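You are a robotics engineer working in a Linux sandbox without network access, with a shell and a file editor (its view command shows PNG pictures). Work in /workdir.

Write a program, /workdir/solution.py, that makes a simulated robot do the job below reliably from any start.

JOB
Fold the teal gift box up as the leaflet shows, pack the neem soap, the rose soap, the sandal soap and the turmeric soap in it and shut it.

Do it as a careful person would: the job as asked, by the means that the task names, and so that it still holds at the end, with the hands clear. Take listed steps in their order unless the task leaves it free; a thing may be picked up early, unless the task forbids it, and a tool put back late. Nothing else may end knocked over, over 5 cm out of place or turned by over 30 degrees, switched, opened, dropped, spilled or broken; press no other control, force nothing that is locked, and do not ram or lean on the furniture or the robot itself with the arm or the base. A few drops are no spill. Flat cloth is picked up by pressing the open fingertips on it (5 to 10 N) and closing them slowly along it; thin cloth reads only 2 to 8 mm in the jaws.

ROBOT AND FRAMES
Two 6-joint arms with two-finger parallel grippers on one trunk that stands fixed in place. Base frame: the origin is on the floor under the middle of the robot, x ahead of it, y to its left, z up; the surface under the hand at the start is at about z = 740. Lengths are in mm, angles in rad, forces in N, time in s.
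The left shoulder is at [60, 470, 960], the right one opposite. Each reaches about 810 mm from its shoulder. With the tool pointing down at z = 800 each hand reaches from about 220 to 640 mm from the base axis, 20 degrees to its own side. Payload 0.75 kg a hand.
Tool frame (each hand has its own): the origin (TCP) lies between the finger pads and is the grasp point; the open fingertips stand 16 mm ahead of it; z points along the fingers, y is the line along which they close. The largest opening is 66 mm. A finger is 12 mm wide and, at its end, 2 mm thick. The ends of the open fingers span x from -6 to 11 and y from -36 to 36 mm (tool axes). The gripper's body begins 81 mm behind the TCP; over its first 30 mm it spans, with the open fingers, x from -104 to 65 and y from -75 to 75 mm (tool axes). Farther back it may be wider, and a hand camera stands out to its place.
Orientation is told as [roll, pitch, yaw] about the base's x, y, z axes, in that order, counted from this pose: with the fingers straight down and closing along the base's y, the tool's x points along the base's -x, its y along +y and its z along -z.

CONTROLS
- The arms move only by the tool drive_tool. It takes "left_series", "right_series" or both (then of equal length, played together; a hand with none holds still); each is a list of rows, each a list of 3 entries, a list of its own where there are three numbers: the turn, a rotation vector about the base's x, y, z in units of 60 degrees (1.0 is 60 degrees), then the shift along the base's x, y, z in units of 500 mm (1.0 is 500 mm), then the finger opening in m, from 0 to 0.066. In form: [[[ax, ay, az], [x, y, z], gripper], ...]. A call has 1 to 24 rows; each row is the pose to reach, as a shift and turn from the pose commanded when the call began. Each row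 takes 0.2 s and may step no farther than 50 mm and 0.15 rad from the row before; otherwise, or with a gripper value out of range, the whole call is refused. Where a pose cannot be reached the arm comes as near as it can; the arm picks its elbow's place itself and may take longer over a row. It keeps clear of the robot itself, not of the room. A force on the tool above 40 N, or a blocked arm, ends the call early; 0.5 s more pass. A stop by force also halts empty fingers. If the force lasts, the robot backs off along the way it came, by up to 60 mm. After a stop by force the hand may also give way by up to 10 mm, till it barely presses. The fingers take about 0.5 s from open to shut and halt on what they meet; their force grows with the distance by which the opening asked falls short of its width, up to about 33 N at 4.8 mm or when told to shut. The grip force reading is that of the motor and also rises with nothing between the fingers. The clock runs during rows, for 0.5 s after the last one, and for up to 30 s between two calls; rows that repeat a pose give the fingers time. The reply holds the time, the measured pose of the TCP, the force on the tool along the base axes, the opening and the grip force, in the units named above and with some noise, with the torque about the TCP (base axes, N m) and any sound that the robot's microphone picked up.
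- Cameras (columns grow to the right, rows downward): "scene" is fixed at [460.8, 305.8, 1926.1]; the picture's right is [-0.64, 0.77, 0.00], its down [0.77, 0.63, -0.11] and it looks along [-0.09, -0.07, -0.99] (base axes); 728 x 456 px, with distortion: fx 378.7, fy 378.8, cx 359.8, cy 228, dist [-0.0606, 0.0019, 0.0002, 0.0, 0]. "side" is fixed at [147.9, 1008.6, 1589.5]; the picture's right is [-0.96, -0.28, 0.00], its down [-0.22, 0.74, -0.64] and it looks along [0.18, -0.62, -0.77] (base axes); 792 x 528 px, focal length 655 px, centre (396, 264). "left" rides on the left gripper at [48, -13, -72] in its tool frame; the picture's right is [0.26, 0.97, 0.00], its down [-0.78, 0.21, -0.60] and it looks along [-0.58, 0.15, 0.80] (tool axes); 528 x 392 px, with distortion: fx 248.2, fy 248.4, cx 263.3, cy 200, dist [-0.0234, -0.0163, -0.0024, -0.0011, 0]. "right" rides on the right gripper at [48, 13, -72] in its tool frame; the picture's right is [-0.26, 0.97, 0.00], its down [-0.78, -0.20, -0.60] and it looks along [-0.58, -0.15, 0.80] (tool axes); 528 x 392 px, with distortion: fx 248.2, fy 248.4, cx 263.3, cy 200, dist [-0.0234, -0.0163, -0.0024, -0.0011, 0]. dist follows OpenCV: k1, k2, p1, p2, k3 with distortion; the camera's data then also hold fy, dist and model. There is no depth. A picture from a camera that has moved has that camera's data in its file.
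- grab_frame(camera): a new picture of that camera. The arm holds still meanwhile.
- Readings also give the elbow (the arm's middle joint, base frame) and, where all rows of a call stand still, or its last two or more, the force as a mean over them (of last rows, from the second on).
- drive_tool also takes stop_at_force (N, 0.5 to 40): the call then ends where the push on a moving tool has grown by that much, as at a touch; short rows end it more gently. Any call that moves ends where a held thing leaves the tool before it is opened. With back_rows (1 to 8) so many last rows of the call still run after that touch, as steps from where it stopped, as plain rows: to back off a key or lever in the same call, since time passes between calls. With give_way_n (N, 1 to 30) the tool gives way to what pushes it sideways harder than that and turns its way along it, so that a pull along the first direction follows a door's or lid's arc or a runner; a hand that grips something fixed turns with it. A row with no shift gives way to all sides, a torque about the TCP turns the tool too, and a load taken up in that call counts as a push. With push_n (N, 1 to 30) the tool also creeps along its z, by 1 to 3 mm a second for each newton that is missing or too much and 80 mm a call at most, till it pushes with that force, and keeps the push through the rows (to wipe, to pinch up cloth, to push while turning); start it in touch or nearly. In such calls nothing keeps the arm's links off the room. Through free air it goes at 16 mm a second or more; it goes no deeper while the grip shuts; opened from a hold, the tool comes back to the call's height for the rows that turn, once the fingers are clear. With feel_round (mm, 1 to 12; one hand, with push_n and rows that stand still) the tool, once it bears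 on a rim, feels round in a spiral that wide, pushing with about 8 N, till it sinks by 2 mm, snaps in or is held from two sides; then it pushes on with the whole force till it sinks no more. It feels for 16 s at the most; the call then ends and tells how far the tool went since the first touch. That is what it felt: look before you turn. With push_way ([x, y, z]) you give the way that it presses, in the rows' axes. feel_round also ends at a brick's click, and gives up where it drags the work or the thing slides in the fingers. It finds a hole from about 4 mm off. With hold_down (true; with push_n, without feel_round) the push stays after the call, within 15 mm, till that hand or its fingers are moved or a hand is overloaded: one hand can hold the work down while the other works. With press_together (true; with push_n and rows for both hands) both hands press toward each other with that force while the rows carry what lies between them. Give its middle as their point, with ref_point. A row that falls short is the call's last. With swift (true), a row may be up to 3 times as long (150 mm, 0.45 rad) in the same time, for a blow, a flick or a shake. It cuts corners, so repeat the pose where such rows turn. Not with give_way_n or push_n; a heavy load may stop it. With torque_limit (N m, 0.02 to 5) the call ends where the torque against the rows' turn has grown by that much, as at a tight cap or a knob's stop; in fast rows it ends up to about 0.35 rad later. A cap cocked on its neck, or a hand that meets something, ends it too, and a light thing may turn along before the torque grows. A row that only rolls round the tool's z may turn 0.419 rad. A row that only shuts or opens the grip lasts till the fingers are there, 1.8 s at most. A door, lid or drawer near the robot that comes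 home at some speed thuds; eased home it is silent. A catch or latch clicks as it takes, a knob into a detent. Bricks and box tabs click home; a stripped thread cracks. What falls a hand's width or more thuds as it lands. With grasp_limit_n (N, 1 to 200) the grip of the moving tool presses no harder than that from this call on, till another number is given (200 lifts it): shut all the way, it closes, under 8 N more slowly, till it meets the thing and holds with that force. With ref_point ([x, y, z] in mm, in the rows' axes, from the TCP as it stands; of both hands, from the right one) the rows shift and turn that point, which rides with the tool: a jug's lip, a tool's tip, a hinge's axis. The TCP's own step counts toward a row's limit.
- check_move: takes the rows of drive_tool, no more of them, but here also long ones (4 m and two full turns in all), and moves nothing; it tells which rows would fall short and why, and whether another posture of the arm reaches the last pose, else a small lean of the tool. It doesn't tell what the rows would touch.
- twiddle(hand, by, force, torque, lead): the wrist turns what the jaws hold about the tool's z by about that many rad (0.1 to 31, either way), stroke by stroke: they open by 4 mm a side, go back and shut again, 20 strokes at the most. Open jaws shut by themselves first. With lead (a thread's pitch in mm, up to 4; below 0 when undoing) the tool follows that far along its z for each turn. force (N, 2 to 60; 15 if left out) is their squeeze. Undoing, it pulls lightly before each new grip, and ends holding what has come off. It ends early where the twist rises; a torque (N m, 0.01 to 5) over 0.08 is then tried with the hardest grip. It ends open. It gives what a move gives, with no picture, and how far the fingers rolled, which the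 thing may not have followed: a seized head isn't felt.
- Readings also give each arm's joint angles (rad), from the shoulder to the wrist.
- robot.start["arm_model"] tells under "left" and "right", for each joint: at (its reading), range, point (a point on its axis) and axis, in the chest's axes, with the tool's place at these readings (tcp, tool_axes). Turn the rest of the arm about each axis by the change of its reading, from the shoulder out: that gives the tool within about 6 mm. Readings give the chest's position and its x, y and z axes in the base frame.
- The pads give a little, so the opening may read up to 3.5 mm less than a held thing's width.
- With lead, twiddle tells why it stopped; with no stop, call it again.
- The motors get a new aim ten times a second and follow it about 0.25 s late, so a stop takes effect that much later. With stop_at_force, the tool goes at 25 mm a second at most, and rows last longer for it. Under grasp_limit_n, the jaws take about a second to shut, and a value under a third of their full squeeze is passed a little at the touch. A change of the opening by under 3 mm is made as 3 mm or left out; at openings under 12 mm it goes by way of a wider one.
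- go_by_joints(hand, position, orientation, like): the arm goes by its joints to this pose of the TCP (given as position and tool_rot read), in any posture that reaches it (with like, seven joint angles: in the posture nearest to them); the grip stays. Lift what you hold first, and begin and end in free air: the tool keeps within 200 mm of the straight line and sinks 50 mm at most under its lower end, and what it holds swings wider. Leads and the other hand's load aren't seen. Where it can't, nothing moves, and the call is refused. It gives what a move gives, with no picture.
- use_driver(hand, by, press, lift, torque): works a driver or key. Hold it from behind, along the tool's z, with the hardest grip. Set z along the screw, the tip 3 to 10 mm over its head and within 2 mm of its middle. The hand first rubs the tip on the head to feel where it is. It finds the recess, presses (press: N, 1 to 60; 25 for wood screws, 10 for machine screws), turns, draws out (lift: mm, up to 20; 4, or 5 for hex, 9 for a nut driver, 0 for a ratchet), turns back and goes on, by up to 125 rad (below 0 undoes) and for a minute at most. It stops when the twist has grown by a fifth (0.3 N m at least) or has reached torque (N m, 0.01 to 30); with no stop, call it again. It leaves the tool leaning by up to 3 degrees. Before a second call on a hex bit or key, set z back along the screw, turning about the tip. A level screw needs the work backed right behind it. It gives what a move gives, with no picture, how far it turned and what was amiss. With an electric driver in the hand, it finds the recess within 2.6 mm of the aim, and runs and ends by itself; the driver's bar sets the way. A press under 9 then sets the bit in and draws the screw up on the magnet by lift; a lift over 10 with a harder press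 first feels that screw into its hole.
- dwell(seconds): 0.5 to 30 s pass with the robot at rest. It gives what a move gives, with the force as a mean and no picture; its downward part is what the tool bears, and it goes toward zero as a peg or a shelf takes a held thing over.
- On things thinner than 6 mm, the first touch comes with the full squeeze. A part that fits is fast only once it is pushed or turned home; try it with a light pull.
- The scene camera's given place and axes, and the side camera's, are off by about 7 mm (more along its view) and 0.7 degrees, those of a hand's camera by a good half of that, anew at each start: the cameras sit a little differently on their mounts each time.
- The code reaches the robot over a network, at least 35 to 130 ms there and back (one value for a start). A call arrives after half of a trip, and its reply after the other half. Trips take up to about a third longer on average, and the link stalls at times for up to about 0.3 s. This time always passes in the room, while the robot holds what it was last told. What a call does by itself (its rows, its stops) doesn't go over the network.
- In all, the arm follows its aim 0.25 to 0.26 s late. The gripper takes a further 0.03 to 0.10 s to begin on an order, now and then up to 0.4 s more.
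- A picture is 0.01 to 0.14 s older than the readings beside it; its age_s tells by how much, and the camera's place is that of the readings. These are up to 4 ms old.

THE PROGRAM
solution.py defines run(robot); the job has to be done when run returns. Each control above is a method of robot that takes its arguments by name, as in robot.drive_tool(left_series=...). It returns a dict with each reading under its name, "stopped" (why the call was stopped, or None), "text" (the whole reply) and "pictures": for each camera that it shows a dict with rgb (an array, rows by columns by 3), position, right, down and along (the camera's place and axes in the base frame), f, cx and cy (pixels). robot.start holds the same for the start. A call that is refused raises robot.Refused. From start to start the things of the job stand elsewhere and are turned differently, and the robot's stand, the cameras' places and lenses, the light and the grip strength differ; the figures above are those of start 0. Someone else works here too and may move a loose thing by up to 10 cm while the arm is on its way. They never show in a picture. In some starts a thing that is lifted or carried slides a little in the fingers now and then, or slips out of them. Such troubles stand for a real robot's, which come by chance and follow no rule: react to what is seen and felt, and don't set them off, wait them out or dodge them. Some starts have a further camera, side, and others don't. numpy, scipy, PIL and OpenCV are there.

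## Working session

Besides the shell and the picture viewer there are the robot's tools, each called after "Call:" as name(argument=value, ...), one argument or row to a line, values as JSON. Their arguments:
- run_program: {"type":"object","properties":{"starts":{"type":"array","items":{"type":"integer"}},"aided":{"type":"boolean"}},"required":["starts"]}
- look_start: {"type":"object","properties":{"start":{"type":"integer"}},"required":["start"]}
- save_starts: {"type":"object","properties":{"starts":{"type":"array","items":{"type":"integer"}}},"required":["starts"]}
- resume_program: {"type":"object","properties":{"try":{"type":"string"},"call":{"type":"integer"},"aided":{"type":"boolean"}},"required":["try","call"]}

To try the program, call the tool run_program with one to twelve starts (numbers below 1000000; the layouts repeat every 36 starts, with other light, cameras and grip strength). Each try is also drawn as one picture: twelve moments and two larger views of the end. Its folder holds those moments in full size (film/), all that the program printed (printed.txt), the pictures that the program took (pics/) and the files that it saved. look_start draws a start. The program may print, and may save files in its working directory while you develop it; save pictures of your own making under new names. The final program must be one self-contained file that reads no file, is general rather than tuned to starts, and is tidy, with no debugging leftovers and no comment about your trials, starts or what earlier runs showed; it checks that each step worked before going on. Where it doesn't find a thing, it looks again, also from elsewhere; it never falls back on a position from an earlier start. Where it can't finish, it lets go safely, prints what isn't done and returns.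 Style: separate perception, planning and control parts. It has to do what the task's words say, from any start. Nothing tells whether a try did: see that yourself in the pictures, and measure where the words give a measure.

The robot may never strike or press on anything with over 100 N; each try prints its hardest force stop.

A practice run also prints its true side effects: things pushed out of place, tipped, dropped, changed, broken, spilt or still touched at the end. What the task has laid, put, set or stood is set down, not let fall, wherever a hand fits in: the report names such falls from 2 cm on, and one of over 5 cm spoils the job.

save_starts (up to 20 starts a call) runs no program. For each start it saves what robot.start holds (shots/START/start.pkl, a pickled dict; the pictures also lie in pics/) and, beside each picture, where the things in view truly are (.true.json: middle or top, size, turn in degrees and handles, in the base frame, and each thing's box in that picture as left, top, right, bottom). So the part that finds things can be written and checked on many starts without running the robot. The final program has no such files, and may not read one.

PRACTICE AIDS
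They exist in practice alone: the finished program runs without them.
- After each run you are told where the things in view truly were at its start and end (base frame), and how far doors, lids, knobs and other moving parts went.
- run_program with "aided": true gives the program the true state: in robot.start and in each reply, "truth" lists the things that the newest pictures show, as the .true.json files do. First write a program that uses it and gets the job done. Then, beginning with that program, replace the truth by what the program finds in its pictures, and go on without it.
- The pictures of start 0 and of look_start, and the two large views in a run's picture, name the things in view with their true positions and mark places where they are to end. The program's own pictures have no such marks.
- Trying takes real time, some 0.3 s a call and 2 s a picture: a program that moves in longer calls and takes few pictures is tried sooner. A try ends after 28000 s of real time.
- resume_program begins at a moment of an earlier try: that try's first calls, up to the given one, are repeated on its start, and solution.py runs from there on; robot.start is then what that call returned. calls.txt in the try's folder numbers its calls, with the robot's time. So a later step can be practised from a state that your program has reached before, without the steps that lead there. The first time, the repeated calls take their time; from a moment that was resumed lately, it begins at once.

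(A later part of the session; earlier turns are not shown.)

```bash
cd /workdir/src; cat e_control.py z_dev.py x_run.py g_run.py mk.sh
```

```text
# ======================================================================================
# Arm control
# ======================================================================================

class Blocked(Exception):
    """A move cannot go on: the hand has met something, the place is out of reach, or the work has moved."""


class Link:
    """The robot, its arms and its latest readings."""

    def __init__(self, robot):
        self.robot, self.readings, self.clicks = robot, robot.start, 0
        self.arms = {side: Arm(self, side) for side in SHOULDER}

    def wait(self, seconds):
        self.readings = self.robot.dwell(seconds=seconds)

    def play(self, plans, **options):
        """Send each arm its steps of (joints, opening, push), at once; go on where only a grip has lost touch."""
        while all(plans.values()):
            calls = {arm: arm.rows(steps[:24 if len(plans) == 1 else 12]) for arm, steps in plans.items()}
            length = max(len(rows) for rows, _ in calls.values())
            self.readings = self.robot.drive_tool(**options, **{
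                arm.side + '_series': rows + rows[-1:] * (length - len(rows)) for arm, (rows, _) in calls.items()})
            self.clicks += self.readings['text'].count('click')
            why = self.readings['stopped'] or ('out of reach' if 'out of reach' in self.readings['text'] else None)
            if why:
                self.recover(plans)
                if 'left the tool' not in why:
                    raise Blocked(why)
                arm = next(iter(plans))
                done = int(np.argmin([np.abs(q - arm.state.q).sum() for q, _, _ in plans[arm][:len(calls[arm][1])]]))
            else:
                for arm, (_, states) in calls.items():
                    arm.commanded, arm.state = states[-1]
                    done = len(states)
            plans = {arm: steps[done:] for arm, steps in plans.items()}

    def recover(self, moved):
        """A stop ends the commands of both arms, so a hand that was holding the box down presses anew."""
        for arm in self.arms.values():
            push = arm.state.push
            if arm in moved:
                arm.state = arm.state._replace(gap=min(WIDEST, arm.width()))
            if arm in moved or self.readings['stopped']:
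                arm.relax()
                if arm not in moved and push.any():
                    arm.follow([arm.aim()._replace(push=push)])


class Arm:
    """One arm, commanded in true coordinates, ahead of its joints' play, sag and give."""
    PLAY = vec(3, 16, 8, 2, 4.5, 3.5) / 1000        # rad
    SAG = vec(0, 3.2, 1.1, 8, 3, 0) / 1000          # rad per N m of its own weight
    STIFFNESS = vec(105, 245, 280, 30, 80, 12)      # N m per rad
    State = namedtuple('State', 'q heading gap push')

    def __init__(self, link, side):
        self.link, self.side, self.flaws = link, side, Flaws(side)
        self.state = self.State(self.joints(), np.zeros(6), min(WIDEST, self.width()), np.zeros(3))
        self.relax()

    def width(self):
        return self.link.readings[self.side + '_width']

    def grip_force(self):
        return self.link.readings[self.side + '_grip_force']

    def joints(self):
        """Joint readings, worked back from the tool's pose, which is told more finely."""
        readings = self.link.readings
        fine = inverse(self.side, vec(*readings[self.side + '_position']), tool_axes(readings, self.side))
        coarse = np.delete(readings[self.side + '_joint angles'], 2) * JOINT_SIGNS[self.side]
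        return fine if np.abs(fine - coarse).max() < 0.05 else coarse

    def measured(self):
        return Way(*self.flaws.forward(self.joints()), self.width())

    def aim(self):
        return Way(*self.flaws.forward(self.state.q), self.state.gap, self.state.push)

    def solve(self, way):
        q = self.flaws.inverse(way.p, way.R)
        if joint_margin(q) < 0.01:
            raise Blocked('out of reach')
        return q

    def command(self, state):
        p, R, points, directions = chain(self.side, state.q)
        masses = ((0.8, points[1:3].mean(0), 2), (0.75, points[2:4].mean(0), 3), (1.0, points[3] + R[:, 2] * 85, 6))

        def torques(force, at):
            return (directions * np.cross((at - points) / 1000, force)).sum(1)

        weight = sum(torques(-9.81 * mass * UP, at) * (np.arange(6) < borne_by) for mass, at, borne_by in masses)
        return (state.q - self.SAG * weight + self.PLAY * state.heading
                + torques(state.push, p + R @ TIP) / self.STIFFNESS)

    def relax(self):
        """Take the present pose for the one that was aimed at."""
        self.state = self.state._replace(q=self.joints(), push=np.zeros(3))
        self.commanded = self.command(self.state)

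    def rows(self, steps):
        """The rows of one call, and the command and the state after each step that they take."""
        origin, start = forward(self.side, self.commanded)
        rows, states, state, last = [], [], self.state, self.commanded
        for q, gap, push in steps:
            state = self.State(q, np.clip(state.heading + (q - state.q) / 0.0015, -1, 1), gap, push)
            command = self.command(state)
            (p0, R0), (p1, R1) = forward(self.side, last), forward(self.side, command)
            parts = int(max(np.linalg.norm(p1 - p0) / 46, np.linalg.norm(turn_between(R0, R1)) / 0.14)) + 1
            if rows and len(rows) + parts > 24:
                break
            for part in np.linspace(last, command, parts + 1)[1:]:
                p, R = forward(self.side, part)
                rows.append([(turn_between(start, R) / (np.pi / 3)).tolist(), ((p - origin) / 500).tolist(),
                             float(np.clip(gap, 0, WIDEST)) / 1000])
            last = command
            states.append((command, state))
        return rows, states

    def follow(self, ways, step=30.0, spin=0.11, jaw=100.0, **options):
        """Go straight from way to way, by at most so many mm, rad and mm of opening a row."""
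        steps, a = [], self.aim()
        for b in ways:
            rotation = turn_between(a.R, b.R)
            count = int(max(np.linalg.norm(b.p - a.p) / step, np.linalg.norm(rotation) / spin,
                            abs(b.gap - a.gap) / jaw, np.linalg.norm(b.push - a.push) / 8)) + 1
            for t in np.linspace(0, 1, count + 1)[1:]:
                way = Way(a.p + (b.p - a.p) * t, Rotation.from_rotvec(rotation * t).as_matrix() @ a.R, 0)
                steps.append((self.solve(way), a.gap + (b.gap - a.gap) * t, a.push + (b.push - a.push) * t))
            a = b
        self.link.play({self: steps}, **options)

    def reach(self, way, tolerance=0.7, tries=2):
        """Go to a way through free air, and mend what is left of the error."""
        for _ in range(tries):
            self.relax()
            self.follow([way])
            if np.linalg.norm(self.measured().p - way.p) < tolerance:
                break

    def travel(self, way, height):
        """Rise, and swing by the joints to above a way, with the fingertips so high over the table."""
        def above(w):
            """Joints on the way up from w, drawing in where the arm is too short."""
            top = max(w.p[2], TABLE + height + TIP[2])
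            inward = unit((SHOULDER[self.side] - w.p) * (1, 1, 0))
            for z in np.linspace(w.p[2], top, int((top - w.p[2]) / 35) + 2)[1:]:
                joints = self.flaws.inverse(vec(*w.p[:2], z) + np.arange(0, 200, 5)[:, None] * inward, w.R)
                if joint_margin(joints).max() > 0.02:
                    yield joints[np.argmax(joint_margin(joints) > 0.02)]

        self.relax()
        rise, fall = [self.state.q, *above(self.aim())], [self.solve(way), *above(way)]
        count = int((np.abs(fall[-1] - rise[-1]) / vec(0.08, 0.08, 0.08, 0.13, 0.13, 0.13)).max()) + 1
        swing = [*np.linspace(rise[-1], fall[-1], count + 1)[1:], fall[-1]]
        self.link.play({self: [(q, self.state.gap, np.zeros(3)) for q in rise[1:]] + [(q, way.gap, np.zeros(3)) for q in swing]})

    def get_to(self, way, height):
        """Travel with an empty hand; where that is broken off, draw back and try once more."""
        try:
            self.travel(way, height)
        except Blocked:
            self.follow([self.aim().backed(25)])
            self.travel(way, height)

    def pinch(self, force):
        self.follow([self.aim().opened(0)] * 3, jaw=8, grasp_limit_n=force)

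    def let_go(self, gap=26.0, distance=APPROACH):
        way = self.aim().shifted(0).opened(gap)
        self.follow([way, way, way.backed(distance)], jaw=12)

    def press(self, way):
        """Come down on the way's point and bear on it with its push."""
        self.reach(way.shifted(UP * 4.5))
        self.follow([way.shifted(UP * 0.5), way], step=3)

    def press_flat(self, way):
        """Press on something that lies flat on the table, and learn from the touch how high the hand truly is."""
        self.press(way)
        for _ in range(4):
            error = self.measured().p[2] - way.p[2] - 0.5
            if error > 8:
                raise Blocked('the hand has come down on something')
            self.flaws.shoulder[2] -= error
            if abs(error) < 0.9:
                return
            self.follow([way], step=3)

    def rock_off(self):
        """Eases a leaning fingertip towards upright where it stands, for it may have dug into the card."""
        way = self.aim()
        tip, axis = way.p + way.R @ TIP, unit(np.cross(UP, way.R[:, 2]))
        self.follow([tips_at(tip + UP / 2, turn(axis, angle) @ way.R, way.gap) for angle in (0, 8, 16, 24)])

    def lift(self, by=70.0):
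        way = self.aim()
        self.follow([way.shifted(UP * 3), way.shifted(UP * by)])


# ---- development only
import os, pickle, time, traceback
np.set_printoptions(linewidth=220, suppress=True, precision=0)
NAMES = {n: 'teal gift box ' + n.replace('wing', 'lid wing').replace('flap', 'lid flap') for n in CREASES}
SHORT = {n: ''.join(w[0] for w in n.split()) for n in CREASES}
class D: override, peeking, job, records, frame = False, set(), None, [], np.zeros(3)
def log(*a):
    with open('log.txt', 'a') as f: print(*[round(float(x), 1) if isinstance(x, (float, np.floating)) else x for x in a], file=f)
class Counting:
    def __init__(s, robot): s.robot, s.n, s.start, s.t, s.Refused = robot, 0, robot.start, 0, robot.Refused
    def __getattr__(s, name):
        def call(**kw):
            r = getattr(s.robot, name)(**kw); s.n += 1
            if name == 'grab_frame': s.last = r
            else:
                s.t = r['time']; t = [l for l in r['text'].split('\n') if any(w in l.lower() for w in ('heard', 'reach', 'leant', 'struck'))]
                if t or (r['stopped'] and 'left the tool' not in r['stopped']): log('  !!', s.n, [k[0] for k in kw if 'series' in k], (r['stopped'] or '')[:70], str(t)[:100], *[np.int32(r[k[:-6] + 'force']) for k in kw if 'series' in k])
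            return r
        return call
def true_box(th, x):
    """Pose and angles from the truth, nan where not in view."""
    out = np.full(17, np.nan)
    for n, f in NAMES.items():
        if f in th: out[ANGLE[n]] = th[f]['now']
    if 'teal gift box' in th:
        b = th['teal gift box']; yaw = x[2] + (b['yaw'] + 90 - x[2] + 180) % 360 - 180; num = den = 0
        for n in ('left side', 'right side', 'front wall', 'back wall'):
            if NAMES[n] in th:
                a = np.cross(PANELS[n].outward, UP) @ turn(UP, yaw).T; t = vec(*th[NAMES[n]]['axis']); c = np.cross(a, t * np.sign(a @ t))[2]; num += np.degrees(c); den += 1
        out[:3] = *b['centre'][:2], yaw + (num / den if den else 0)
        out[:3] += D.frame; out[:2] += np.radians(D.frame[2]) * vec(40 - out[1], out[0] - 345)
    return out
class TracedEyes(Eyes):
    def shoot(s, *cameras):
        out = []
        for c in cameras:
            p = Eyes.shoot(s, c)[0]; p.n, p.truth = s.robot.n, {t['name']: t for t in s.robot.last.get('truth') or []}; out.append(p)
        return out
    def adopt(s, fit): s.fit = fit; return Eyes.adopt(s, fit)
    def report(s, kind, pictures, before, guesses, ok, t0):
        th = {}
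        for p in pictures[-3:]: th.update(p.truth)
        x = s.fit.x; true = true_box(th, x); e = x[:17] - true
        D.records.append(dict(kind=kind, pics=[(p.n, p.camera) for p in pictures], before=before, guesses=guesses, after=x, true=true, th=th, ok=ok))
        pickle.dump((s.mounts, D.records), open('records.pkl', 'wb'))
        show = [n for n in CREASES if abs(x[ANGLE[n]] - before[ANGLE[n]]) > 4 or abs(e[ANGLE[n]]) > 5 or any(n in g for g in guesses)]
        with np.printoptions(precision=1):
            log(s.robot.n, f't{s.robot.t:.0f}', kind, np.int32(x[:3]), 'e', e[:3], f'{s.fit.agreeing}/{s.fit.contradicted}', '' if ok else 'UNSOUND',
                *[f"{SHORT[n]}={x[ANGLE[n]]:.0f}" + ('' if np.isnan(true[ANGLE[n]]) else f"({true[ANGLE[n]]:.0f})") for n in show], f'{time.process_time() - t0:.1f}s')
        if D.override and kind == 'look' and th:
            if np.nanmax(np.abs(np.r_[e[:3], 0]) / (3.5, 3.5, 1.5, 1)) > 1 and D.job.fine: s.box.pose = true[:3].copy(); log('   OVERRIDE pose')
            for n in CREASES:
                if abs(e[ANGLE[n]]) > 7 or not ok and not np.isnan(true[ANGLE[n]]): s.box.angles[n] = true[ANGLE[n]]; log('   OVERRIDE', n)
            return True
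        return ok
    def calibrate(s, pictures, search=False):
        b, t0 = s.unknowns(), time.process_time(); ok = s.report('cal', pictures, b, [], Eyes.calibrate(s, pictures, search), t0)
        if len(pictures) > 3: log('   errors', s.errors)
        D.job.fine = len(pictures) > 10
        if D.job.fine: D.frame = D.frame + (D.records[-1]['after'][:3] - D.records[-1]['true'][:3]); D.job.fine = list(D.frame)
        return ok
    def locate(s, pictures, guesses):
        b, t0 = s.unknowns(), time.process_time(); return s.report('look', pictures, b, guesses, Eyes.locate(s, pictures, guesses), t0)
    def box_is_in_place(s, pictures):
        ok = Eyes.box_is_in_place(s, pictures)
        if not ok: x = s.unknowns(); log('   hover', s.robot.n, f'MOVED {true_box(pictures[0].truth, x)[:3] - x[:3]}')
        return ok
def peek(tag, arm=None, cams=('scene',)):
    job = D.job; th = {}
    for p in job.eyes.shoot(*cams): th.update(p.truth)
    true = true_box(th, job.eyes.unknowns()); o = ''; back = turn(UP, -job.box.pose[2]); seen = job.__dict__.setdefault('shown', np.zeros(17))
    if arm: o = f"{arm.side[0]} err {back @ (arm.measured().p - arm.aim().p)} w {arm.width()}/{arm.state.gap:.0f} g {arm.grip_force()} F {back @ job.link.readings[arm.side + '_force']}"
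    log('     ', job.link.robot.n, tag, o, '|', np.r_[(back @ vec(*(true - job.eyes.unknowns()[:17])[:2], 0))[:2], true[2] - job.box.pose[2]], *[f'{SHORT[n]}={true[ANGLE[n]]:.0f}' for n in CREASES if abs(true[ANGLE[n]] - seen[ANGLE[n]]) > 1.5])
    job.shown = np.where(np.abs(true - seen) > 1.5, true, seen)
STACK = []
def traced(cls, name, brief=None):
    plain = getattr(cls, name)
    def wrapper(s, *a, **k):
        if brief: log(' ', name, *brief(s, *a, **k))
        STACK.append(name)
        try: return plain(s, *a, **k)
        except Blocked as why: log('   blocked in', name, str(why)[:50]) if brief else 0; raise
        finally: STACK.pop()
    setattr(cls, name, wrapper)
for name in ('turn_ears', 'roll_front', 'raise_wall', 'lock_front', 'close_lid', 'raise_lid', 'tuck_flap', 'free_hands'): traced(Job, name, lambda s, *a: [])
for name in ('slide', 'carry', 'push_box', 'slide_tray'): traced(Job, name, lambda s, g: [np.array(g).ravel()])
for name in ('prise', 'bend'): traced(Job, name, lambda s, arm, lever, *a: [arm.side, lever.hinge[:2], lever.flip])
traced(Job, 'pack_soap', lambda s, n, *a: [n])
def after(cls, name, then):
    plain = getattr(cls, name)
    def wrapper(s, *a, **k): r = plain(s, *a, **k); then(s, r, *a); return r
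    setattr(cls, name, wrapper)
def followed(arm, r, *a):
    if STACK and STACK[-1] in D.peeking and sys._getframe(2).f_code.co_name == STACK[-1]: peek(f'L{sys._getframe(2).f_lineno}', arm, ('scene', OTHER[arm.side]))
import sys
after(Arm, 'follow', followed)
after(Arm, 'pinch', lambda s, r, f: log('   pinch', s.width(), s.grip_force()))
after(Arm, 'press_flat', lambda s, r, w: log('   touch', s.side, s.flaws.shoulder[2] - D.job.eyes.flaws(s.side).shoulder[2], 'err', np.round(s.measured().p - w.p, 1).tolist()))
after(Link, 'wait', lambda s, r, t: STACK[-1:] in (['prise'], ['bend']) and log('   widths', *[a.width() for a in s.arms.values()]))
def seen_tray(s, r):
    th = {k: v for p in s.pictures[-3:] for k, v in p.truth.items()}; t = th.get('guest soap tray')
    log('  tray', s.tray, t and s.tray - (*t['centre'][:2], s.tray[2] - (s.tray[2] - t['yaw'] + 90) % 180 + 90))
after(Job, 'look_for_tray', seen_tray)
def seen_soap(s, r, name):
    th = {k: v for p in s.pictures[-3:] for k, v in p.truth.items()}; t = th.get(name)
    log('  ', name, r, 'in box', (turn(UP, -s.box.pose[2]) @ (r - s.box.pose))[:2], t and ('e', r - (*t['centre'][:2], r[2] - (r[2] - t['yaw'] + 90) % 180 + 90), t['centre'][2], t['tilt']))
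after(Job, 'look_for_soap', seen_soap)
def keep(job, *_):
    arms = {k: {f: tuple(v) if f == 'state' else v.__dict__ if f == 'flaws' else v for f, v in a.__dict__.items() if f != 'link'} for k, a in job.arms.items()}
    job.kept[job.link.robot.n] = pickle.dumps((arms, job.box.pose, job.box.angles, job.eyes.errors, job.eyes.mounts, job.tray, job.home, job.watching, job.fine, job.eyes.worked))
    pickle.dump((job.kept, job.planner and job.planner.room.__dict__), open('kept.pkl', 'wb'))
after(Job, 'look', keep); after(Job, 'calibrate', keep)
def begin(robot, source=None, n=None):
    job = D.job = Job.__new__(Job); job.kept, job.fine = {}, False
    if source and 'pictures' not in robot.start or source and len(robot.start['pictures']) < 3: robot.start['pictures'] = pickle.load(open('/workdir/shots/0/start.pkl', 'rb'))['pictures']
    Job.__init__(job, Counting(robot)); job.eyes.__class__ = TracedEyes
    if source:
        kept, room = pickle.load(open(f'/workdir/runs/{source}/kept.pkl', 'rb')); job.link.robot.n = n
        arms, job.box.pose, job.box.angles, job.eyes.errors, job.eyes.mounts, job.tray, job.home, job.watching, job.fine, job.eyes.worked = pickle.loads(kept[n])
        D.frame = np.array(job.fine or np.zeros(3)); job.planner = Planner(Room.__new__(Room)); job.planner.room.__dict__.update(room)
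        for k, d in arms.items(): job.arms[k].__dict__.update(d); job.arms[k].state = Arm.State(*d['state']); job.arms[k].flaws = Flaws(k); job.arms[k].flaws.__dict__.update(d['flaws'])
    return job
def steps(job, first=0, last=99):
    try:
        for name, step in job.steps[first:last]: log('==', name); step()
        print('DONE', job.link.robot.n, job.link.robot.t)
    except (Unfinished, Blocked) as why: log('UNFINISHED', why); print('UNFINISHED', name, why)
    except Exception: log(traceback.format_exc()); print(traceback.format_exc()[-500:])
def run(robot):
    D.peeking = {'roll_front', 'lock_front', 'close_lid', 'tuck_flap'}
    steps(begin(robot), 0, 99)


def run(robot):
    job = Job(robot)
    for number, (_, step) in enumerate(job.steps):
        try:
            step()
        except (Unfinished, Blocked, robot.Refused) as why:
            print(f'Not done ({why}):', ', '.join(name for name, _ in job.steps[number:]))
            job.free_hands()
            return
    print('The box is folded, packed and shut.')
#!/bin/sh
# sh mk.sh            -> development build (x_run.py);  sh mk.sh final -> the finished program
cd /workdir/src; B="a_geometry.py b_box.py c_sight.py c_things.py c_track.py d_plan.py e_control.py f_job.py"
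if [ "$1" = final ]; then cat $B g_run.py > ../solution.py; else cat $B z_dev.py ${1:-x_run.py} > ../solution.py; fi
```

```bash
cd /workdir/runs; for s in 33 10 3; do echo "=== $s"; sed -n '/locking the front/,$p' 079_start$s/log.txt | cut -c1-190 | grep -v '^      ' | head -40; done
```

```text
=== 33
== locking the front wall
  carry [340. -60.  95.]
   pinch 1.9 21.5
304 t605 look [339 -58  94] e [-2.1  0.6 -0.1] 275/4  ls=87(86) 0.7s
  prise right [-115.   15.] 1
   touch right -1.0 err [0.3, 0.0, 0.5]
   widths 65.9 57.0
   widths 65.9 46.9
319 t632 look [337 -48  94] e [-2.5  0.4 -0. ] 268/2  wt=19(5) iw=2(15) 0.8s
  bend right [-115.   15.] 1
   touch right 0.0 err [1.5, 2.6, 0.5]
   widths 65.9 48.8
333 t659 look [338 -47  94] e [-1.7  0.4  0.2] 281/3  wt=32(6) iw=2(37) 0.8s
  bend right [-115.   15.] 1
   touch right -0.1 err [-0.3, 1.1, 0.5]
   widths 65.9 24.6
348 t689 look [339 -45  95] e [-2.6  0.8 -0.3] 270/1  wt=61(7) iw=2(62) 0.6s
  roll_front
   touch left -1.6 err [-1.1, 0.9, 0.5]
  raise_wall
   pinch 2.2 21.9
366 t723 look [339 -45  95] e [-2.3  1.5 -0.1] 169/34  fw=21(24) 0.6s
391 t761 look [339 -45  95] e [-2.5  1.   0.1] 212/25  fw=60(49) wt=25(7) iw=29(58) 1.5s
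  roll_front
   touch left -1.9 err [0.3, -2.1, 0.5]
  !! 402 ['r'] stopped in row 2 (right hand): the force on the tool passed its limit  [] [ 7  7 -3]
   blocked in roll_front stopped in row 2 (right hand): the force on the to
  free_hands
411 t800 look [331  -9  95] e [-2.9  0.8 -0.4] 253/2  fw=12(16) wt=52(7) iw=20(67) 2.0s
  roll_front
   touch left -1.9 err [0.8, 0.9, 0.5]
  raise_wall
   pinch 2.2 22.1
429 t833 look [332 -10  95] e [-2.9  1.2  0.1] 161/3  fw=21(26) 0.6s
  !! 447 ['r'] stopped in row 7 (right hand): the force on the tool passed its limit  [] [ 2  4 -1]
   blocked in roll_front stopped in row 7 (right hand): the force on the to
  free_hands
456 t874 look [314   9  93] e [-2.6  1.4 -0. ] 203/13  fw=63(51) wt=21(7) iw=41(70) 1.5s
  carry [340. -30.  95.]
   pinch 1.9 22.1
=== 10
== locking the front wall
  carry [340. -60.  95.]
   pinch 2.0 24.8
289 t597 look [339 -60  95] e [-1.4  1.1  0.5] 347/2  0.6s
  prise right [-115.   15.] 1
   touch right -0.4 err [-0.3, -0.7, 0.5]
   widths 66.0 59.0
   widths 66.0 19.5
304 t627 look [342 -44  94] e [-1.3  2.1  0.3] 365/4  wt=16(5) iw=2(11) 0.7s
  bend right [-115.   15.] 1
   touch right 0.2 err [-0.9, -0.3, 0.5]
   widths 66.0 52.0
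316 t653 look [343 -44  94] e [-1.5  1.1  0.4] 379/3  wt=29(7) iw=2(31) 0.7s
  bend right [-115.   15.] 1
   touch right 0.6 err [-0.4, 0.7, 0.5]
   widths 66.0 24.0
331 t685 look [344 -42  95] e [-0.9  1.3  0.5] 360/22  wt=52(9) iw=1(61) 0.8s
  roll_front
   touch left -0.9 err [1.3, -0.8, 0.5]
  raise_wall
   pinch 2.2 24.9
349 t720 look [347 -44  95] e [-0.3  0.7  0.7] 184/1  fw=21(26) wt=58 0.6s
  !! 368 ['r'] stopped in row 3 (right hand): the force on the tool passed its limit  [] [3 3 1]
  !! 371 ['r'] stopped in row 4 (right hand): the force on the tool passed its limit  [] [3 3 1]
   blocked in roll_front stopped in row 4 (right hand): the force on the to
  free_hands
380 t770 look [320 -51  91] e [-1.1  2.1  0.2] 261/7  fw=43(51) wt=78(9) iw=5(72) ls=84 1.8s
  roll_front
   touch left -1.1 err [1.8, -0.7, 0.5]
414 t826 look [319 -52  91] e [-1.7  2.3  0.2] 282/1  fw=46(52) wt=38(6) iw=32(61) 1.3s
  roll_front
   touch left -0.9 err [2.2, -1.1, 0.5]
  !! 441 ['r'] stopped in row 2 (right hand): the force on the tool passed its limit  [] [3 2 0]
452 t888 look [457 495 195] e [ 202.2   74.2 -166.6] 0/452 UNSOUND fw=47(51) wt=1 iw=4(68) ls=40(83) lfe=22(86) lbe=0(86) rs=-10(85) rfe=75(84) rbe=-18(85) 14.0s
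  free_hands
464 t915 look [392 318 119] e [ 141.6 -103.6  116.7] 1/675 UNSOUND fw=40(50) wt=0 iw=-4(68) ls=60(83) lfe=5(86) lbe=60(86) rs=18(84) rfe=38(84) rbe=-35(85) 18.6s
  free_hands
476 t949 look [310 257 124] e [  56.9 -165.4  122.2] 2/679 UNSOUND fw=51(50) wt=-10 iw=0(68) bw=4(-1) ls=68(83) lfe=0(86) lbe=2(86) rs=13(84) rfe=35(84) rbe=-30(85) 19.1s
  free_hands
UNFINISHED the box is not to be seen
=== 3
== locking the front wall
  carry [340. -60.  95.]
   pinch 1.7 32.0
288 t586 look [340 -60  94] e [-0.8  0.3  0.4] 295/2  0.6s
  prise right [-115.   15.] 1
   touch right -0.8 err [0.7, -0.7, 0.5]
   widths 66.0 59.8
   widths 66.0 19.4
303 t616 look [342 -47  94] e [-0.8  1.4  0.1] 312/5  wt=14(7) iw=1(9) 0.8s
  bend right [-115.   15.] 1
   touch right 0.0 err [0.4, -2.4, 0.5]
   widths 66.0 54.4
316 t642 look [342 -46  94] e [-0.5  0.6  0.4] 310/4  wt=24(11) iw=1(18) 0.7s
  bend right [-115.   15.] 1
   touch right -0.3 err [-0.5, -0.8, 0.5]
   widths 66.0 47.6
329 t670 look [343 -45  95] e [-1.5  1.2  0.4] 326/5  wt=33(15) iw=1(30) 0.7s
  bend right [-115.   15.] 1
   touch right 0.1 err [-0.6, 1.7, 0.5]
   widths 66.0 26.9
344 t702 look [344 -43  94] e [-1.5  0.9  0.3] 297/7  wt=34(16) iw=1(52) 0.7s
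  bend right [-115.   15.] 1
   touch right -0.2 err [0.2, -0.2, 0.5]
   widths 66.0 26.9
359 t733 look [345 -41  95] e [-1.3  1.1  0.5] 329/3  wt=63(16) iw=2(55) 0.8s
  roll_front
   touch left -2.4 err [1.1, -1.5, 0.5]
  raise_wall
   pinch 3.1 20.7
377 t769 look [348 -42  95] e [0.4 1.2 0.9] 151/3  fw=20(24) wt=68 0.7s
  !! 395 ['r'] stopped in row 7 (right hand): the force on the tool passed its limit  [] [ 2  1 -1]
   blocked in roll_front stopped in row 7 (right hand): the force on the to
  free_hands
404 t814 look [327 -22  92] e [-1.6  1.2  0. ] 242/7  fw=37(51) wt=87(14) iw=4(72) 1.6s
  roll_front
   touch left -2.6 err [2.1, -1.1, 0.5]
  !! 429 ['r'] stopped in row 5 (right hand): the force on the tool passed its limit  [] [2 2 5]
438 t870 look [318 -50  91] e [-0.8  1.4  0.2] 233/13  fw=12(31) wt=85(16) iw=3(72) bw=7 l=5(-1) 1.7s
  roll_front
   touch left -2.5 err [0.2, -0.7, 0.5]
```

```bash
cd /workdir/runs; for s in 6 1; do echo "=== $s"; sed -n '/locking the front/,/folding the wings/p' 079_start$s/log.txt | cut -c1-190 | head -60; done
```

```text
=== 6
== locking the front wall
  carry [340. -60.  95.]
   pinch 2.0 29.9
269 t543 look [347 -50  96] e [-1.6  0.9 -0.2] 335/1  0.7s
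  prise right [-115.   15.] 1
   touch right -1.1 err [1.4, -0.7, 0.5]
   widths 66.0 59.2
   widths 66.0 49.0
284 t572 look [346 -39  97] e [-2.2  1.4 -0.2] 364/1  wt=16(18) 0.7s
  bend right [-115.   15.] 1
   touch right -0.5 err [1.2, -0.1, 0.5]
   widths 66.0 53.0
296 t598 look [346 -39  97] e [-2.1  1.3 -0.2] 356/2  wt=27(33) 0.7s
  bend right [-115.   15.] 1
   touch right -0.6 err [0.6, 1.6, 0.5]
   widths 66.0 46.6
309 t625 look [347 -38  98] e [-2.2  1.1 -0.1] 375/2  wt=37(45) 0.6s
  bend right [-115.   15.] 1
   touch right -0.5 err [0.5, 0.2, 0.5]
   widths 66.0 27.5
324 t657 look [348 -35  97] e [-2.4  0.8 -0. ] 361/0  wt=56(61) 0.8s
  roll_front
   touch left -2.4 err [0.2, -1.6, 0.5]
  raise_wall
   pinch 2.0 18.6
342 t693 look [349 -35  97] e [-2.4  1.3  0.2] 163/4  fw=18(20) wt=62 lbe=80(85) rbe=80(85) 0.6s
      349 L1676 r err [-4. -2. -4.] w 66.0/66 g 0.1 F [  7. -13.  -8.] | [-2. -2. -0.] fw=88 wt=56 lfe=96 lbe=85 rs=80 rfe=96 rbe=85
      353 L1677 r err [ 6. -1.  7.] w 44.9/29 g 25.3 F [10. -7.  6.] | [-2. -2. -0.] fw=85 wt=60 iw=71 lfe=89 rs=87 rfe=89
      358 L1678 r err [ 1.  1. -1.] w 33.0/33 g 1.4 F [-4.  3. -0.] | [-1. -1. -0.] fw=89 wt=87 iw=68 rs=89
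      361 L1680 r err [-2. -1.  0.] w 15.0/0 g 18.6 F [  7. -10.   0.] | [-1. -2.  0.] fw=90 wt=70 iw=110
  !! 362 ['r']  ['heard: click, click'] [-1 -3 -8]
369 t735 look [350 -33  98] e [-1.9  1.  -0. ] 325/1  fw=84(90) wt=62(80) iw=92(98) ls=89 rs=89(89) rfe=79(90) 1.6s
  lock_front
   pinch 8.5 18.7
      377 L1704 r err [-0. -0.  0.] w 8.5/0 g 18.7 F [ 6. -6. 19.] | [-1. -2.  0.] wt=81 iw=99 ls=89
      380 L1705 r err [-0. -0.  0.] w 8.5/0 g 18.9 F [ 7. -7. 20.] | [-1. -2.  0.]
391 t768 look [349 -34  98] e [-1.3  1.6  0.2] 352/1  fw=84(89) wt=72(90) iw=88(89) rfe=82(90) 1.3s
== folding the wings and the flap
=== 1
== locking the front wall
  carry [340. -60.  95.]
   pinch 2.1 24.6
307 t608 look [340 -56  95] e [-0.7  1.1  0.1] 378/4  ls=85(85) 0.6s
  prise right [-115.   15.] 1
   touch right 0.5 err [2.1, 1.6, 0.5]
   widths 65.9 63.0
   widths 65.9 18.7
322 t637 look [340 -42  94] e [-1.2  1.6  0.4] 381/3  wt=11(12) 0.8s
  bend right [-115.   15.] 1
   touch right 0.9 err [-0.3, -1.1, 0.5]
   widths 65.9 56.3
335 t663 look [339 -42  93] e [-0.8  1.6 -0. ] 402/3  wt=26(26) 0.7s
  bend right [-115.   15.] 1
   touch right 1.0 err [0.9, -0.6, 0.5]
   widths 65.9 45.4
348 t690 look [339 -39  94] e [-1.2  1.7  0.3] 388/2  wt=10(13) 0.7s
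  bend right [-115.   15.] 1
   touch right 1.1 err [-0.4, 0.4, 0.5]
   widths 65.9 54.8
361 t716 look [338 -39  94] e [-1.5  1.4  0.3] 379/2  wt=27(30) 0.7s
  bend right [-115.   15.] 1
   touch right 1.2 err [1.9, 0.4, 0.5]
   widths 65.9 21.6
376 t746 look [340 -38  94] e [-1.4  1.9  0.3] 408/3  wt=61(62) 0.9s
  roll_front
   touch left -0.6 err [-1.6, -0.6, 0.5]
  raise_wall
   pinch 2.3 24.1
394 t781 look [341 -39  94] e [-1.   1.8  0.4] 198/10  fw=23(25) wt=67 0.7s
      401 L1676 r err [-5. -0. -6.] w 65.9/66 g 0.2 F [  7. -12.  -9.] | [-2. -1. -0.] fw=90 wt=60 iw=5 lfe=96 lbe=86 rs=86 rfe=93 rbe=84
      407 L1677 r err [ 1. -3.  6.] w 29.4/29 g 3.5 F [ 11. -10.   4.] | [-2. -1. -0.] wt=98 iw=50 lfe=90 rs=91 rfe=90
      410 L1678 r err [ 2. -1.  7.] w 33.4/33 g 2.9 F [ 2. -2. 10.] | [-1. -1. -0.] iw=52
      413 L1680 r err [ 0.  1. -1.] w 23.3/0 g 21.0 F [ 12. -10.   0.] | [-1. -1. -0.] wt=81 iw=83 lfe=93 rfe=92
421 t822 look [341 -37  95] e [-1.6  0.7  0.4] 432/1  fw=85(90) wt=70(70) iw=100(108) ls=92 rfe=82(90) 1.8s
  lock_front
   pinch 8.4 19.5
      429 L1704 r err [-0. -0. -0.] w 8.6/0 g 19.1 F [ 8. -8. 19.] | [ 0. -2. -0.] wt=77 iw=103 ls=90 lfe=90 rfe=90
  !! 430 ['r']  ['heard: click, click'] [ 2  3 13]
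      432 L1705 r err [-2.  1. -5.] w 9.0/0 g 8.2 F [ 4. -3. 14.] | [-1. -1. -0.] wt=81 iw=99
443 t855 look [340 -39  95] e [-1.3  1.1 -0. ] 447/0  fw=84(89) wt=79(88) iw=78(91) lfe=84(90) rfe=82(90) 1.3s
  lock_front
   pinch 8.4 23.9
      451 L1704 r err [-0. -0.  0.] w 8.4/0 g 24.3 F [ 8. -6. 21.] | [ 2. -2.  0.] wt=89 iw=92
      454 L1705 r err [-1.  1. -3.] w 9.0/0 g 9.0 F [ 7. -5. 14.] | [ 1. -1.  0.]
465 t887 look [337 -41  94] e [-1.2  1.1 -0.1] 420/1  fw=84(89) wt=80(92) iw=79(87) lfe=84(90) rfe=82(90) 1.1s
  lock_front
   pinch 8.8 7.8
      473 L1704 r err [-0.  0. -2.] w 8.4/0 g 23.2 F [-4.  3. 15.] | [ 1. -1.  0.] wt=92 iw=88
      476 L1705 r err [-0.  0. -3.] w 8.8/0 g 8.4 F [-2.  1. 14.] | [ 1. -1.  0.]
487 t924 look [335 -41  94] e [-0.9  1.3  0.3] 409/0  fw=84(89) wt=85(91) iw=76(88) lfe=84(90) rfe=82(90) 1.4s
== folding the wings and the flap
```

```bash
cd /workdir/runs; sed -n '/^366 t723/,$p' 079_start33/log.txt | cut -c1-170 | head -48; echo; sed -n '/^349 t720/,/^414/p' 079_start10/log.txt | cut -c1-170; cat ../src/b_box.py | head -50
```

```text
366 t723 look [339 -45  95] e [-2.3  1.5 -0.1] 169/34  fw=21(24) 0.6s
      373 L1676 r err [-4. -1. -4.] w 65.9/66 g 0.0 F [  6. -12.  -8.] | [-2. -2.  0.] fw=87 wt=6 iw=62 lfe=89 lbe=87 rs=84 rfe=89 rbe=85
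      377 L1677 r err [-2. -3.  2.] w 29.1/29 g 0.9 F [ 4. -3.  5.] | [-2. -2.  0.] iw=59
      380 L1678 r err [-4. -1. -1.] w 31.7/33 g 0.1 F [ 4. -4. 15.] | [-2. -2.  0.] fw=84
      383 L1680 r err [ 0.  0. -0.] w 16.2/0 g 22.4 F [ 12. -11.   1.] | [-2. -2.  0.] fw=88 wt=3 iw=44
391 t761 look [339 -45  95] e [-2.5  1.   0.1] 212/25  fw=60(49) wt=25(7) iw=29(58) 1.5s
  roll_front
   touch left -1.9 err [0.3, -2.1, 0.5]
  !! 402 ['r'] stopped in row 2 (right hand): the force on the tool passed its limit  [] [ 7  7 -3]
   blocked in roll_front stopped in row 2 (right hand): the force on the to
  free_hands
411 t800 look [331  -9  95] e [-2.9  0.8 -0.4] 253/2  fw=12(16) wt=52(7) iw=20(67) 2.0s
  roll_front
   touch left -1.9 err [0.8, 0.9, 0.5]
  raise_wall
   pinch 2.2 22.1
429 t833 look [332 -10  95] e [-2.9  1.2  0.1] 161/3  fw=21(26) 0.6s
      436 L1676 r err [-3. -1. -4.] w 65.9/66 g 0.0 F [  7. -11.  -7.] | [-1. -3. -0.] wt=7 iw=68
      440 L1677 r err [ 7. -1.  8.] w 40.5/29 g 20.2 F [ 18. -10.   2.] | [-1. -3. -0.] wt=6 iw=118
      443 L1678 r err [ 2.  0. -2.] w 31.7/33 g 1.7 F [ 5. -3.  7.] | [-1. -3. -0.] fw=90 wt=16 iw=125 rs=86
      446 L1680 r err [ 4.  1. -0.] w 30.1/0 g 20.2 F [ 25. -17.  -6.] | [-2. -3. -0.] wt=14 iw=128
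  !! 447 ['r'] stopped in row 7 (right hand): the force on the tool passed its limit  [] [ 2  4 -1]
   blocked in roll_front stopped in row 7 (right hand): the force on the to
  free_hands
456 t874 look [314   9  93] e [-2.6  1.4 -0. ] 203/13  fw=63(51) wt=21(7) iw=41(70) 1.5s
  carry [340. -30.  95.]
   pinch 1.9 22.1
469 t902 look [340 -27  94] e [-1.6  0.7  0.4] 246/7  fw=64(50) wt=21(7) iw=41(70) 0.7s
  roll_front
   touch left -1.5 err [-0.2, -1.4, 0.5]
      482 L1676 r err [10.  3. -3.] w 65.8/66 g 0.0 F [ 10. -10.  -7.] | [-1. -4.  0.] fw=28 wt=10 iw=122 lfe=87 rs=82 rfe=87
      486 L1677 r err [11.  2. -2.] w 28.6/29 g 0.0 F [ 9. -7.  1.] | [-2. -3.  0.] fw=30 wt=7 iw=77 ls=83 rfe=84
      489 L1678 r err [10.  3. -2.] w 30.6/33 g 0.0 F [-3.  3. 15.] | [-2. -3.  0.]
      492 L1680 r err [ 3.  1. -3.] w 0.0/0 g 17.7 F [ 19. -12.  -1.] | [-2. -3.  0.]
500 t950 look [341 -28  94] e [-2.6  0.3  0. ] 277/11  fw=26(30) wt=45(7) iw=41(77) 1.4s
  roll_front
   touch left -1.7 err [2.3, 2.3, 0.5]
      512 L1676 r err [-3.  0. -4.] w 65.9/66 g 0.1 F [  7. -12.  -8.] | [-1. -3. -0.] fw=90 lfe=90 rfe=90
      516 L1677 r err [ 8. -1.  9.] w 40.0/29 g 19.1 F [11. -4.  6.] | [-2. -4. -0.] wt=12 iw=116
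      519 L1678 r err [ 6. -1.  9.] w 36.3/33 g 15.6 F [-1.  2. 18.] | [-2. -4. -0.] wt=19 iw=119 rs=85
      522 L1680 r err [-0.  2. -9.] w 29.8/0 g 18.4 F [ 18. -13.  -0.] | [-2. -2. -0.] wt=21 iw=125
  !! 524 ['r'] stopped in row 2 (right hand): the force on the tool passed its limit  [] [3 5 0]
535 t1004 look [440 499 208] e [ 183.9   76.2 -156.9] 0/426 UNSOUND fw=46(50) wt=-6 iw=0(68) bw=1(6) ls=25(85) lfe=65(85) lbe=0(86) rs=60(85) rfe=-5(83) rbe=-2(85) 13.9s
  free_hands
547 t1030 look [462 262 128] e [ 212.  -157.9  123.7] 4/663 UNSOUND fw=44(50) wt=-2 iw=0(68) bw=1(6) ls=45(85) lfe=8(85) lbe=-5(86) rs=-2(85) rfe=35(83) rbe=-25(85) 19.8s
  free_hands
559 t1064 look [466 317 158] e [ 216.9 -107.4  153.4] 4/592 UNSOUND fw=54(50) wt=-17 iw=10(68) ls=30(85) lfe=52(85) lbe=5(86) rs=0(85) rfe=48(83) rbe=-15(85) 15.3s
  free_hands

349 t720 look [347 -44  95] e [-0.3  0.7  0.7] 184/1  fw=21(26) wt=58 0.6s
      356 L1676 r err [-4.  0. -5.] w 66.0/66 g 0.1 F [  5. -10.  -9.] | [-1. -0. -1.] fw=90 wt=8 iw=51 lfe=91 lbe=86 rs=84 rfe=90 rbe=86
      360 L1677 r err [ 6. -0.  5.] w 39.0/29 g 19.4 F [10. -4.  6.] | [-1. -1. -1.] wt=14 iw=117
      363 L1678 r err [ 1.  0. -1.] w 33.2/33 g 3.7 F [-4.  3.  9.] | [-1. -1. -1.] wt=20 iw=119
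      366 L1680 r err [ 4.  0. -0.] w 31.8/0 g 21.5 F [ 20. -15.  -3.] | [-2. -1. -1.] wt=17 iw=123
  !! 368 ['r'] stopped in row 3 (right hand): the force on the tool passed its limit  [] [3 3 1]
  !! 371 ['r'] stopped in row 4 (right hand): the force on the tool passed its limit  [] [3 3 1]
   blocked in roll_front stopped in row 4 (right hand): the force on the to
  free_hands
380 t770 look [320 -51  91] e [-1.1  2.1  0.2] 261/7  fw=43(51) wt=78(9) iw=5(72) ls=84 1.8s
  roll_front
   touch left -1.1 err [1.8, -0.7, 0.5]
      393 L1676 r err [-4. -0. -5.] w 66.0/66 g 0.0 F [ 5. -9. -8.] | [-2. -1. -0.] wt=9 iw=72 bw=5 lfe=99 rfe=100
      397 L1677 r err [ 4. -1.  4.] w 36.2/29 g 22.5 F [-1.  3.  8.] | [-2. -2. -0.] wt=19 iw=120 ls=85 lfe=90 rfe=90
      402 L1678 r err [ 2. -0.  0.] w 30.2/33 g 18.0 F [-11.   9.   1.] | [-1. -1. -0.] wt=13 iw=128 rs=86
      405 L1680 r err [4. 0. 0.] w 30.0/0 g 25.1 F [ 21. -12.  -9.] | [-1. -1. -0.]
414 t826 look [319 -52  91] e [-1.7  2.3  0.2] 282/1  fw=46(52) wt=38(6) iw=32(61) 1.3s


# ======================================================================================
# The box: u (x) points from the base to the lid, v (y) to the left, z up from the table
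# ======================================================================================

CARD = 2.8
Panel = namedtuple('Panel', 'parent hinge outward outline')   # as it lies in the flat blank


def cut_blank():
    def flat(points):
        return np.array([[u, v, CARD / 2] for u, v in points])

    def both_halves(points):
        return flat(points + [(u, -v) for u, v in reversed(points)])

    def across(parent, u, half):
        return Panel(parent, vec(u, 0, CARD / 2), X * np.sign(u), both_halves(half))

    panels = {
        'base': Panel(None, None, None, both_halves([(-66.5, 101.5), (66.4, 101.5)])),
        'front wall': across('base', -66.5, [(-66.5, 101.5), (-115.2, 101.5)]),
        'wall top': across('front wall', -115.2, [(-115.2, 99.3), (-121.7, 99.3)]),
        'inner wall': across('wall top', -121.7, [(-121.7, 99.3), (-167, 96.5), (-167, 73), (-170.2, 71),
                                                  (-170.2, 41), (-167, 39)]),
        'back wall': across('base', 66.4, [(66.4, 101.5), (114.4, 101.5)]),
        'lid': across('back wall', 114.4, [(114.4, 97.2), (237.5, 97.2)]),
        'flap': across('lid', 237.5, [(237.5, 92), (276.5, 81)]),
    }
    for name, s in (('left', 1), ('right', -1)):
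        def beside(parent, hinge, outward, points):
            return Panel(parent, vec(hinge[0], s * hinge[1], CARD / 2), outward, flat([(u, s * v) for u, v in points]))

        panels[name + ' side'] = beside('base', (0, 101.5), s * Y,
                                        [(-63.5, 101.5), (-63.5, 149.7), (63, 149.7), (63, 101.5)])
        panels[name + ' front ear'] = beside(name + ' side', (-63.5, 126), -X,
                                             [(-63.5, 104.5), (-122, 104.5), (-122, 138), (-104, 148), (-63.5, 148)])
        panels[name + ' back ear'] = beside(name + ' side', (63, 126), X,
                                            [(63, 104.5), (118, 104.5), (118, 138), (100, 148), (63, 148)])
        panels[name + ' wing'] = beside('lid', (188, 97.2), s * Y, [(120.5, 97.2), (125, 112.5), (140, 126),
                                                                    (163, 137.5), (214, 137.5), (229.5, 97.2)])
    return panels


PANELS = cut_blank()
CREASES = [name for name in PANELS if name != 'base']
SOAP = vec(70, 40, 21)
TRAY, TRAY_FLOOR = vec(190, 220, 14), 4.0
```

```bash
cd /workdir/runs; cat 079_start19/log.txt | cut -c1-170 | grep -v 'touch\|widths\|errors' | tail -32; echo; sed -n '/folding the wings/,$p' 079_start1/log.txt | cut -c1-170 | grep -v 'touch\|widths'
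```

```text
88 t155 cal [333  44 -30] e [0.3 3.3 0.4] 469/4  0.9s
88 t155 cal [334  42 -30] e [1.4 1.4 0.5] 1158/37  4.7s
== folding the sides up
  prise left [-35. 102.] 1
104 t188 look [332  35 -29] e [-0. -0.  0.] 406/10  ls=23(24) lfe=1(0) lbe=-0 0.7s
  bend left [-35. 102.] 1
117 t214 look [332  33 -29] e [-0.1 -0.   0. ] 393/5  ls=45(47) lfe=1(0) lbe=1 0.6s
  bend left [-35. 102.] 1
  !! 125 ['l'] stopped in row 6 (left hand): the force on the tool passed its limit a [] [-5 16  4]
   blocked in bend stopped in row 6 (left hand): the force on the too
  free_hands
130 t236 look [319  -7 -23] e [-0.4 -0.1  0. ] 322/1  ls=78 lfe=-1(-1) lbe=-2 0.8s
  carry [360. -40.  30.]
   pinch 1.8 32.9
142 t261 look [357 -38  29] e [-0.2  1.6 -0. ] 377/1  0.5s
  prise right [ -35. -102.] -1
157 t290 look [354 -26  27] e [-1.   2.3 -0.1] 343/3  rs=21(22) rfe=2(0) rbe=0(0) 0.9s
  bend right [ -35. -102.] 1
170 t319 look [355 -25  27] e [-0.7  1.9 -0.4] 334/3  rs=43(45) rfe=4(0) rbe=2(0) 0.8s
  bend right [ -35. -102.] 1
186 t355 look [351 -13  26] e [-1.1  2.6 -0.4] 348/2  rs=74(76) rfe=-2(-0) rbe=1(-0) 0.8s
  bend right [ -35. -102.] 1
  !! 194 ['r'] stopped in row 6 (right hand): the force on the tool passed its limit  [] [ 5 11  2]
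   blocked in bend stopped in row 6 (right hand): the force on the to
  free_hands
200 t381 look [344  27  18] e [-0.3  2.6 -0.3] 358/0  rs=77(79) rfe=-4(-4) rbe=-3(-4) 0.8s
== folding the ears in
  carry [360. -20.  95.]
   pinch 2.0 32.7
212 t406 look [357 -19  94] e [-2.3  2.6  0.1] 380/4  0.7s
  carry [360. -20.  95.]
UNFINISHED no hand can move the box

== folding the wings and the flap
  prise left [200. -97.] 1
502 t951 look [329 -38  94] e [-0.9  0.8 -0.1] 353/0  wt=85(91) iw=76(88) lfe=84(90) rfe=82(90) rw=8 0.9s
  prise left [200. -97.] 1
517 t977 look [319 -38  95] e [-0.9  1.1  0.4] 319/5  wt=84(91) iw=76(88) lfe=84(90) rfe=82(90) rw=26(26) 0.9s
  bend left [200. -97.] 1
531 t1003 look [312 -40  97] e [-1.   0.9  0.2] 343/5  wt=84(91) iw=76(88) lfe=83(90) rfe=82(90) rw=47(47) 0.9s
  bend left [188. -97.] 1
546 t1033 look [310 -40  97] e [-1.2  0.6  0.5] 326/2  wt=83(91) iw=76(88) lfe=83(90) rfe=82(90) rw=87(87) 1.0s
  carry [340. -10.  72.]
   pinch 2.1 23.4
557 t1053 look [341 -10  72] e [-0.7  1.5 -0.1] 416/3  wt=83(91) iw=76(88) lfe=83(90) rfe=82(90) 0.9s
  prise left [200.  97.] 1
573 t1086 look [352 -16  71] e [-0.5  0.6  0. ] 439/3  wt=83(91) iw=76(88) lfe=83(90) lw=19(20) rfe=82(90) 1.0s
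  bend left [200.  97.] 1
590 t1119 look [354 -16  72] e [-1.2  1.1  0.2] 439/2  wt=83(91) iw=76(88) lfe=83(90) lw=55(54) rfe=82(90) 0.9s
  prise left [238.  40.] 1
605 t1146 look [345 -26  71] e [-1.   0.8 -0.3] 474/0  fw=84(89) wt=76(91) iw=75(88) f=18(17) lfe=83(90) rfe=82(90) 1.0s
  bend left [238.  40.] 1
620 t1173 look [345 -28  71] e [0.1 1.1 0. ] 426/0  fw=84(89) wt=78(91) iw=75(88) f=45(44) lfe=83(90) rfe=82(90) 0.9s
== packing the soaps
  tray [ 559. -288.  161.] [11. -0.  1.]
  slide_tray [ 510. -290.  161.]
630 t1192 look [345 -28  71] e [-0.3  1.2 -0. ] 422/0  wt=78(91) iw=79(88) lfe=83(90) rfe=82(90) 0.9s
  tray [ 510. -291.  161.] [ 9. -1.  1.]
   neem soap [ 452. -324.   74.] in box [-246. -196.] ('e', array([8., 1., 0.]), 754.0, 0)
  pack_soap neem soap
   pinch 39.5 13.6
647 t1220 look [345 -28  71] e [-0.2  0.9  0. ] 404/1  wt=77(91) iw=79(88) lfe=83(90) rfe=82(90) 0.8s
   neem soap [302. -28. -18.] in box [-13.  41.] ('e', array([ 8.,  1., -0.]), 753.0, 0)
   rose soap [ 531. -353.   66.] in box [-249. -279.] ('e', array([ 8.,  1., -2.]), 754.0, 0)
  pack_soap rose soap
   pinch 39.5 14.6
663 t1245 look [345 -28  71] e [-0.3  0.7 -0.2] 425/0  wt=72(91) iw=79(88) lfe=82(90) rfe=82(90) 0.9s
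   rose soap [378. -58. 163.] in box [-17. -40.] ('e', array([ 7., -2.,  1.]), 753.0, 0)
   sandal soap [ 488. -227.   68.] in box [-142. -199.] ('e', array([8., 0., 2.]), 754.0, 0)
  pack_soap sandal soap
   pinch 39.5 14.1
679 t1271 look [344 -29  71] e [-0.7  0.8  0.1] 417/0  fw=84(89) wt=84(91) iw=79(88) lfe=83(90) rfe=82(90) 0.9s
   sandal soap [316.  14. 160.] in box [32. 42.] ('e', array([ 6., -2., -1.]), 753.0, 0)
   turmeric soap [ 566. -256.   71.] in box [-144. -282.] ('e', array([ 7.,  0., -1.]), 754.0, 0)
  pack_soap turmeric soap
   blocked in pack_soap the soap has been moved
  free_hands
687 t1282 look [344 -29  71] e [-0.6  0.4  0.1] 394/0  wt=84(91) iw=79(88) lfe=83(90) rfe=83(90) 0.9s
   turmeric soap [ 566. -256.   72.] in box [-144. -282.] ('e', array([ 8., -0.,  0.]), 754.0, 0)
   turmeric soap [ 566. -256.   72.] in box [-144. -282.] ('e', array([ 8., -0.,  0.]), 754.0, 0)
  pack_soap turmeric soap
   blocked in pack_soap the soap has been moved
  free_hands
695 t1293 look [344 -29  71] e [-0.9  0.7  0. ] 390/0  wt=84(91) iw=79(88) lfe=83(90) rfe=83(90) 0.8s
   turmeric soap [ 567. -256.   72.] in box [-144. -283.] ('e', array([ 8., -0.,  0.]), 754.0, 0)
   turmeric soap [ 567. -256.   72.] in box [-144. -283.] ('e', array([ 8., -0.,  0.]), 754.0, 0)
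  pack_soap turmeric soap
   blocked in pack_soap the soap has been moved
  free_hands
703 t1304 look [344 -29  71] e [-0.9  0.7 -0. ] 395/0  wt=83(91) iw=79(88) lfe=83(90) rfe=82(90) 0.8s
   turmeric soap [ 566. -256.   71.] in box [-144. -282.] ('e', array([ 7., -0., -1.]), 754.0, 0)
   turmeric soap [ 566. -256.   71.] in box [-144. -282.] ('e', array([ 7., -0., -1.]), 754.0, 0)
  pack_soap turmeric soap
   blocked in pack_soap the soap has been moved
  free_hands
711 t1315 look [344 -29  71] e [-0.8  0.9  0. ] 391/0  wt=83(91) iw=79(88) lfe=83(90) rfe=83(90) 0.9s
   turmeric soap [ 566. -256.   72.] in box [-144. -281.] ('e', array([6., 0., 0.]), 754.0, 0)
UNFINISHED the turmeric soap is not in the box
```

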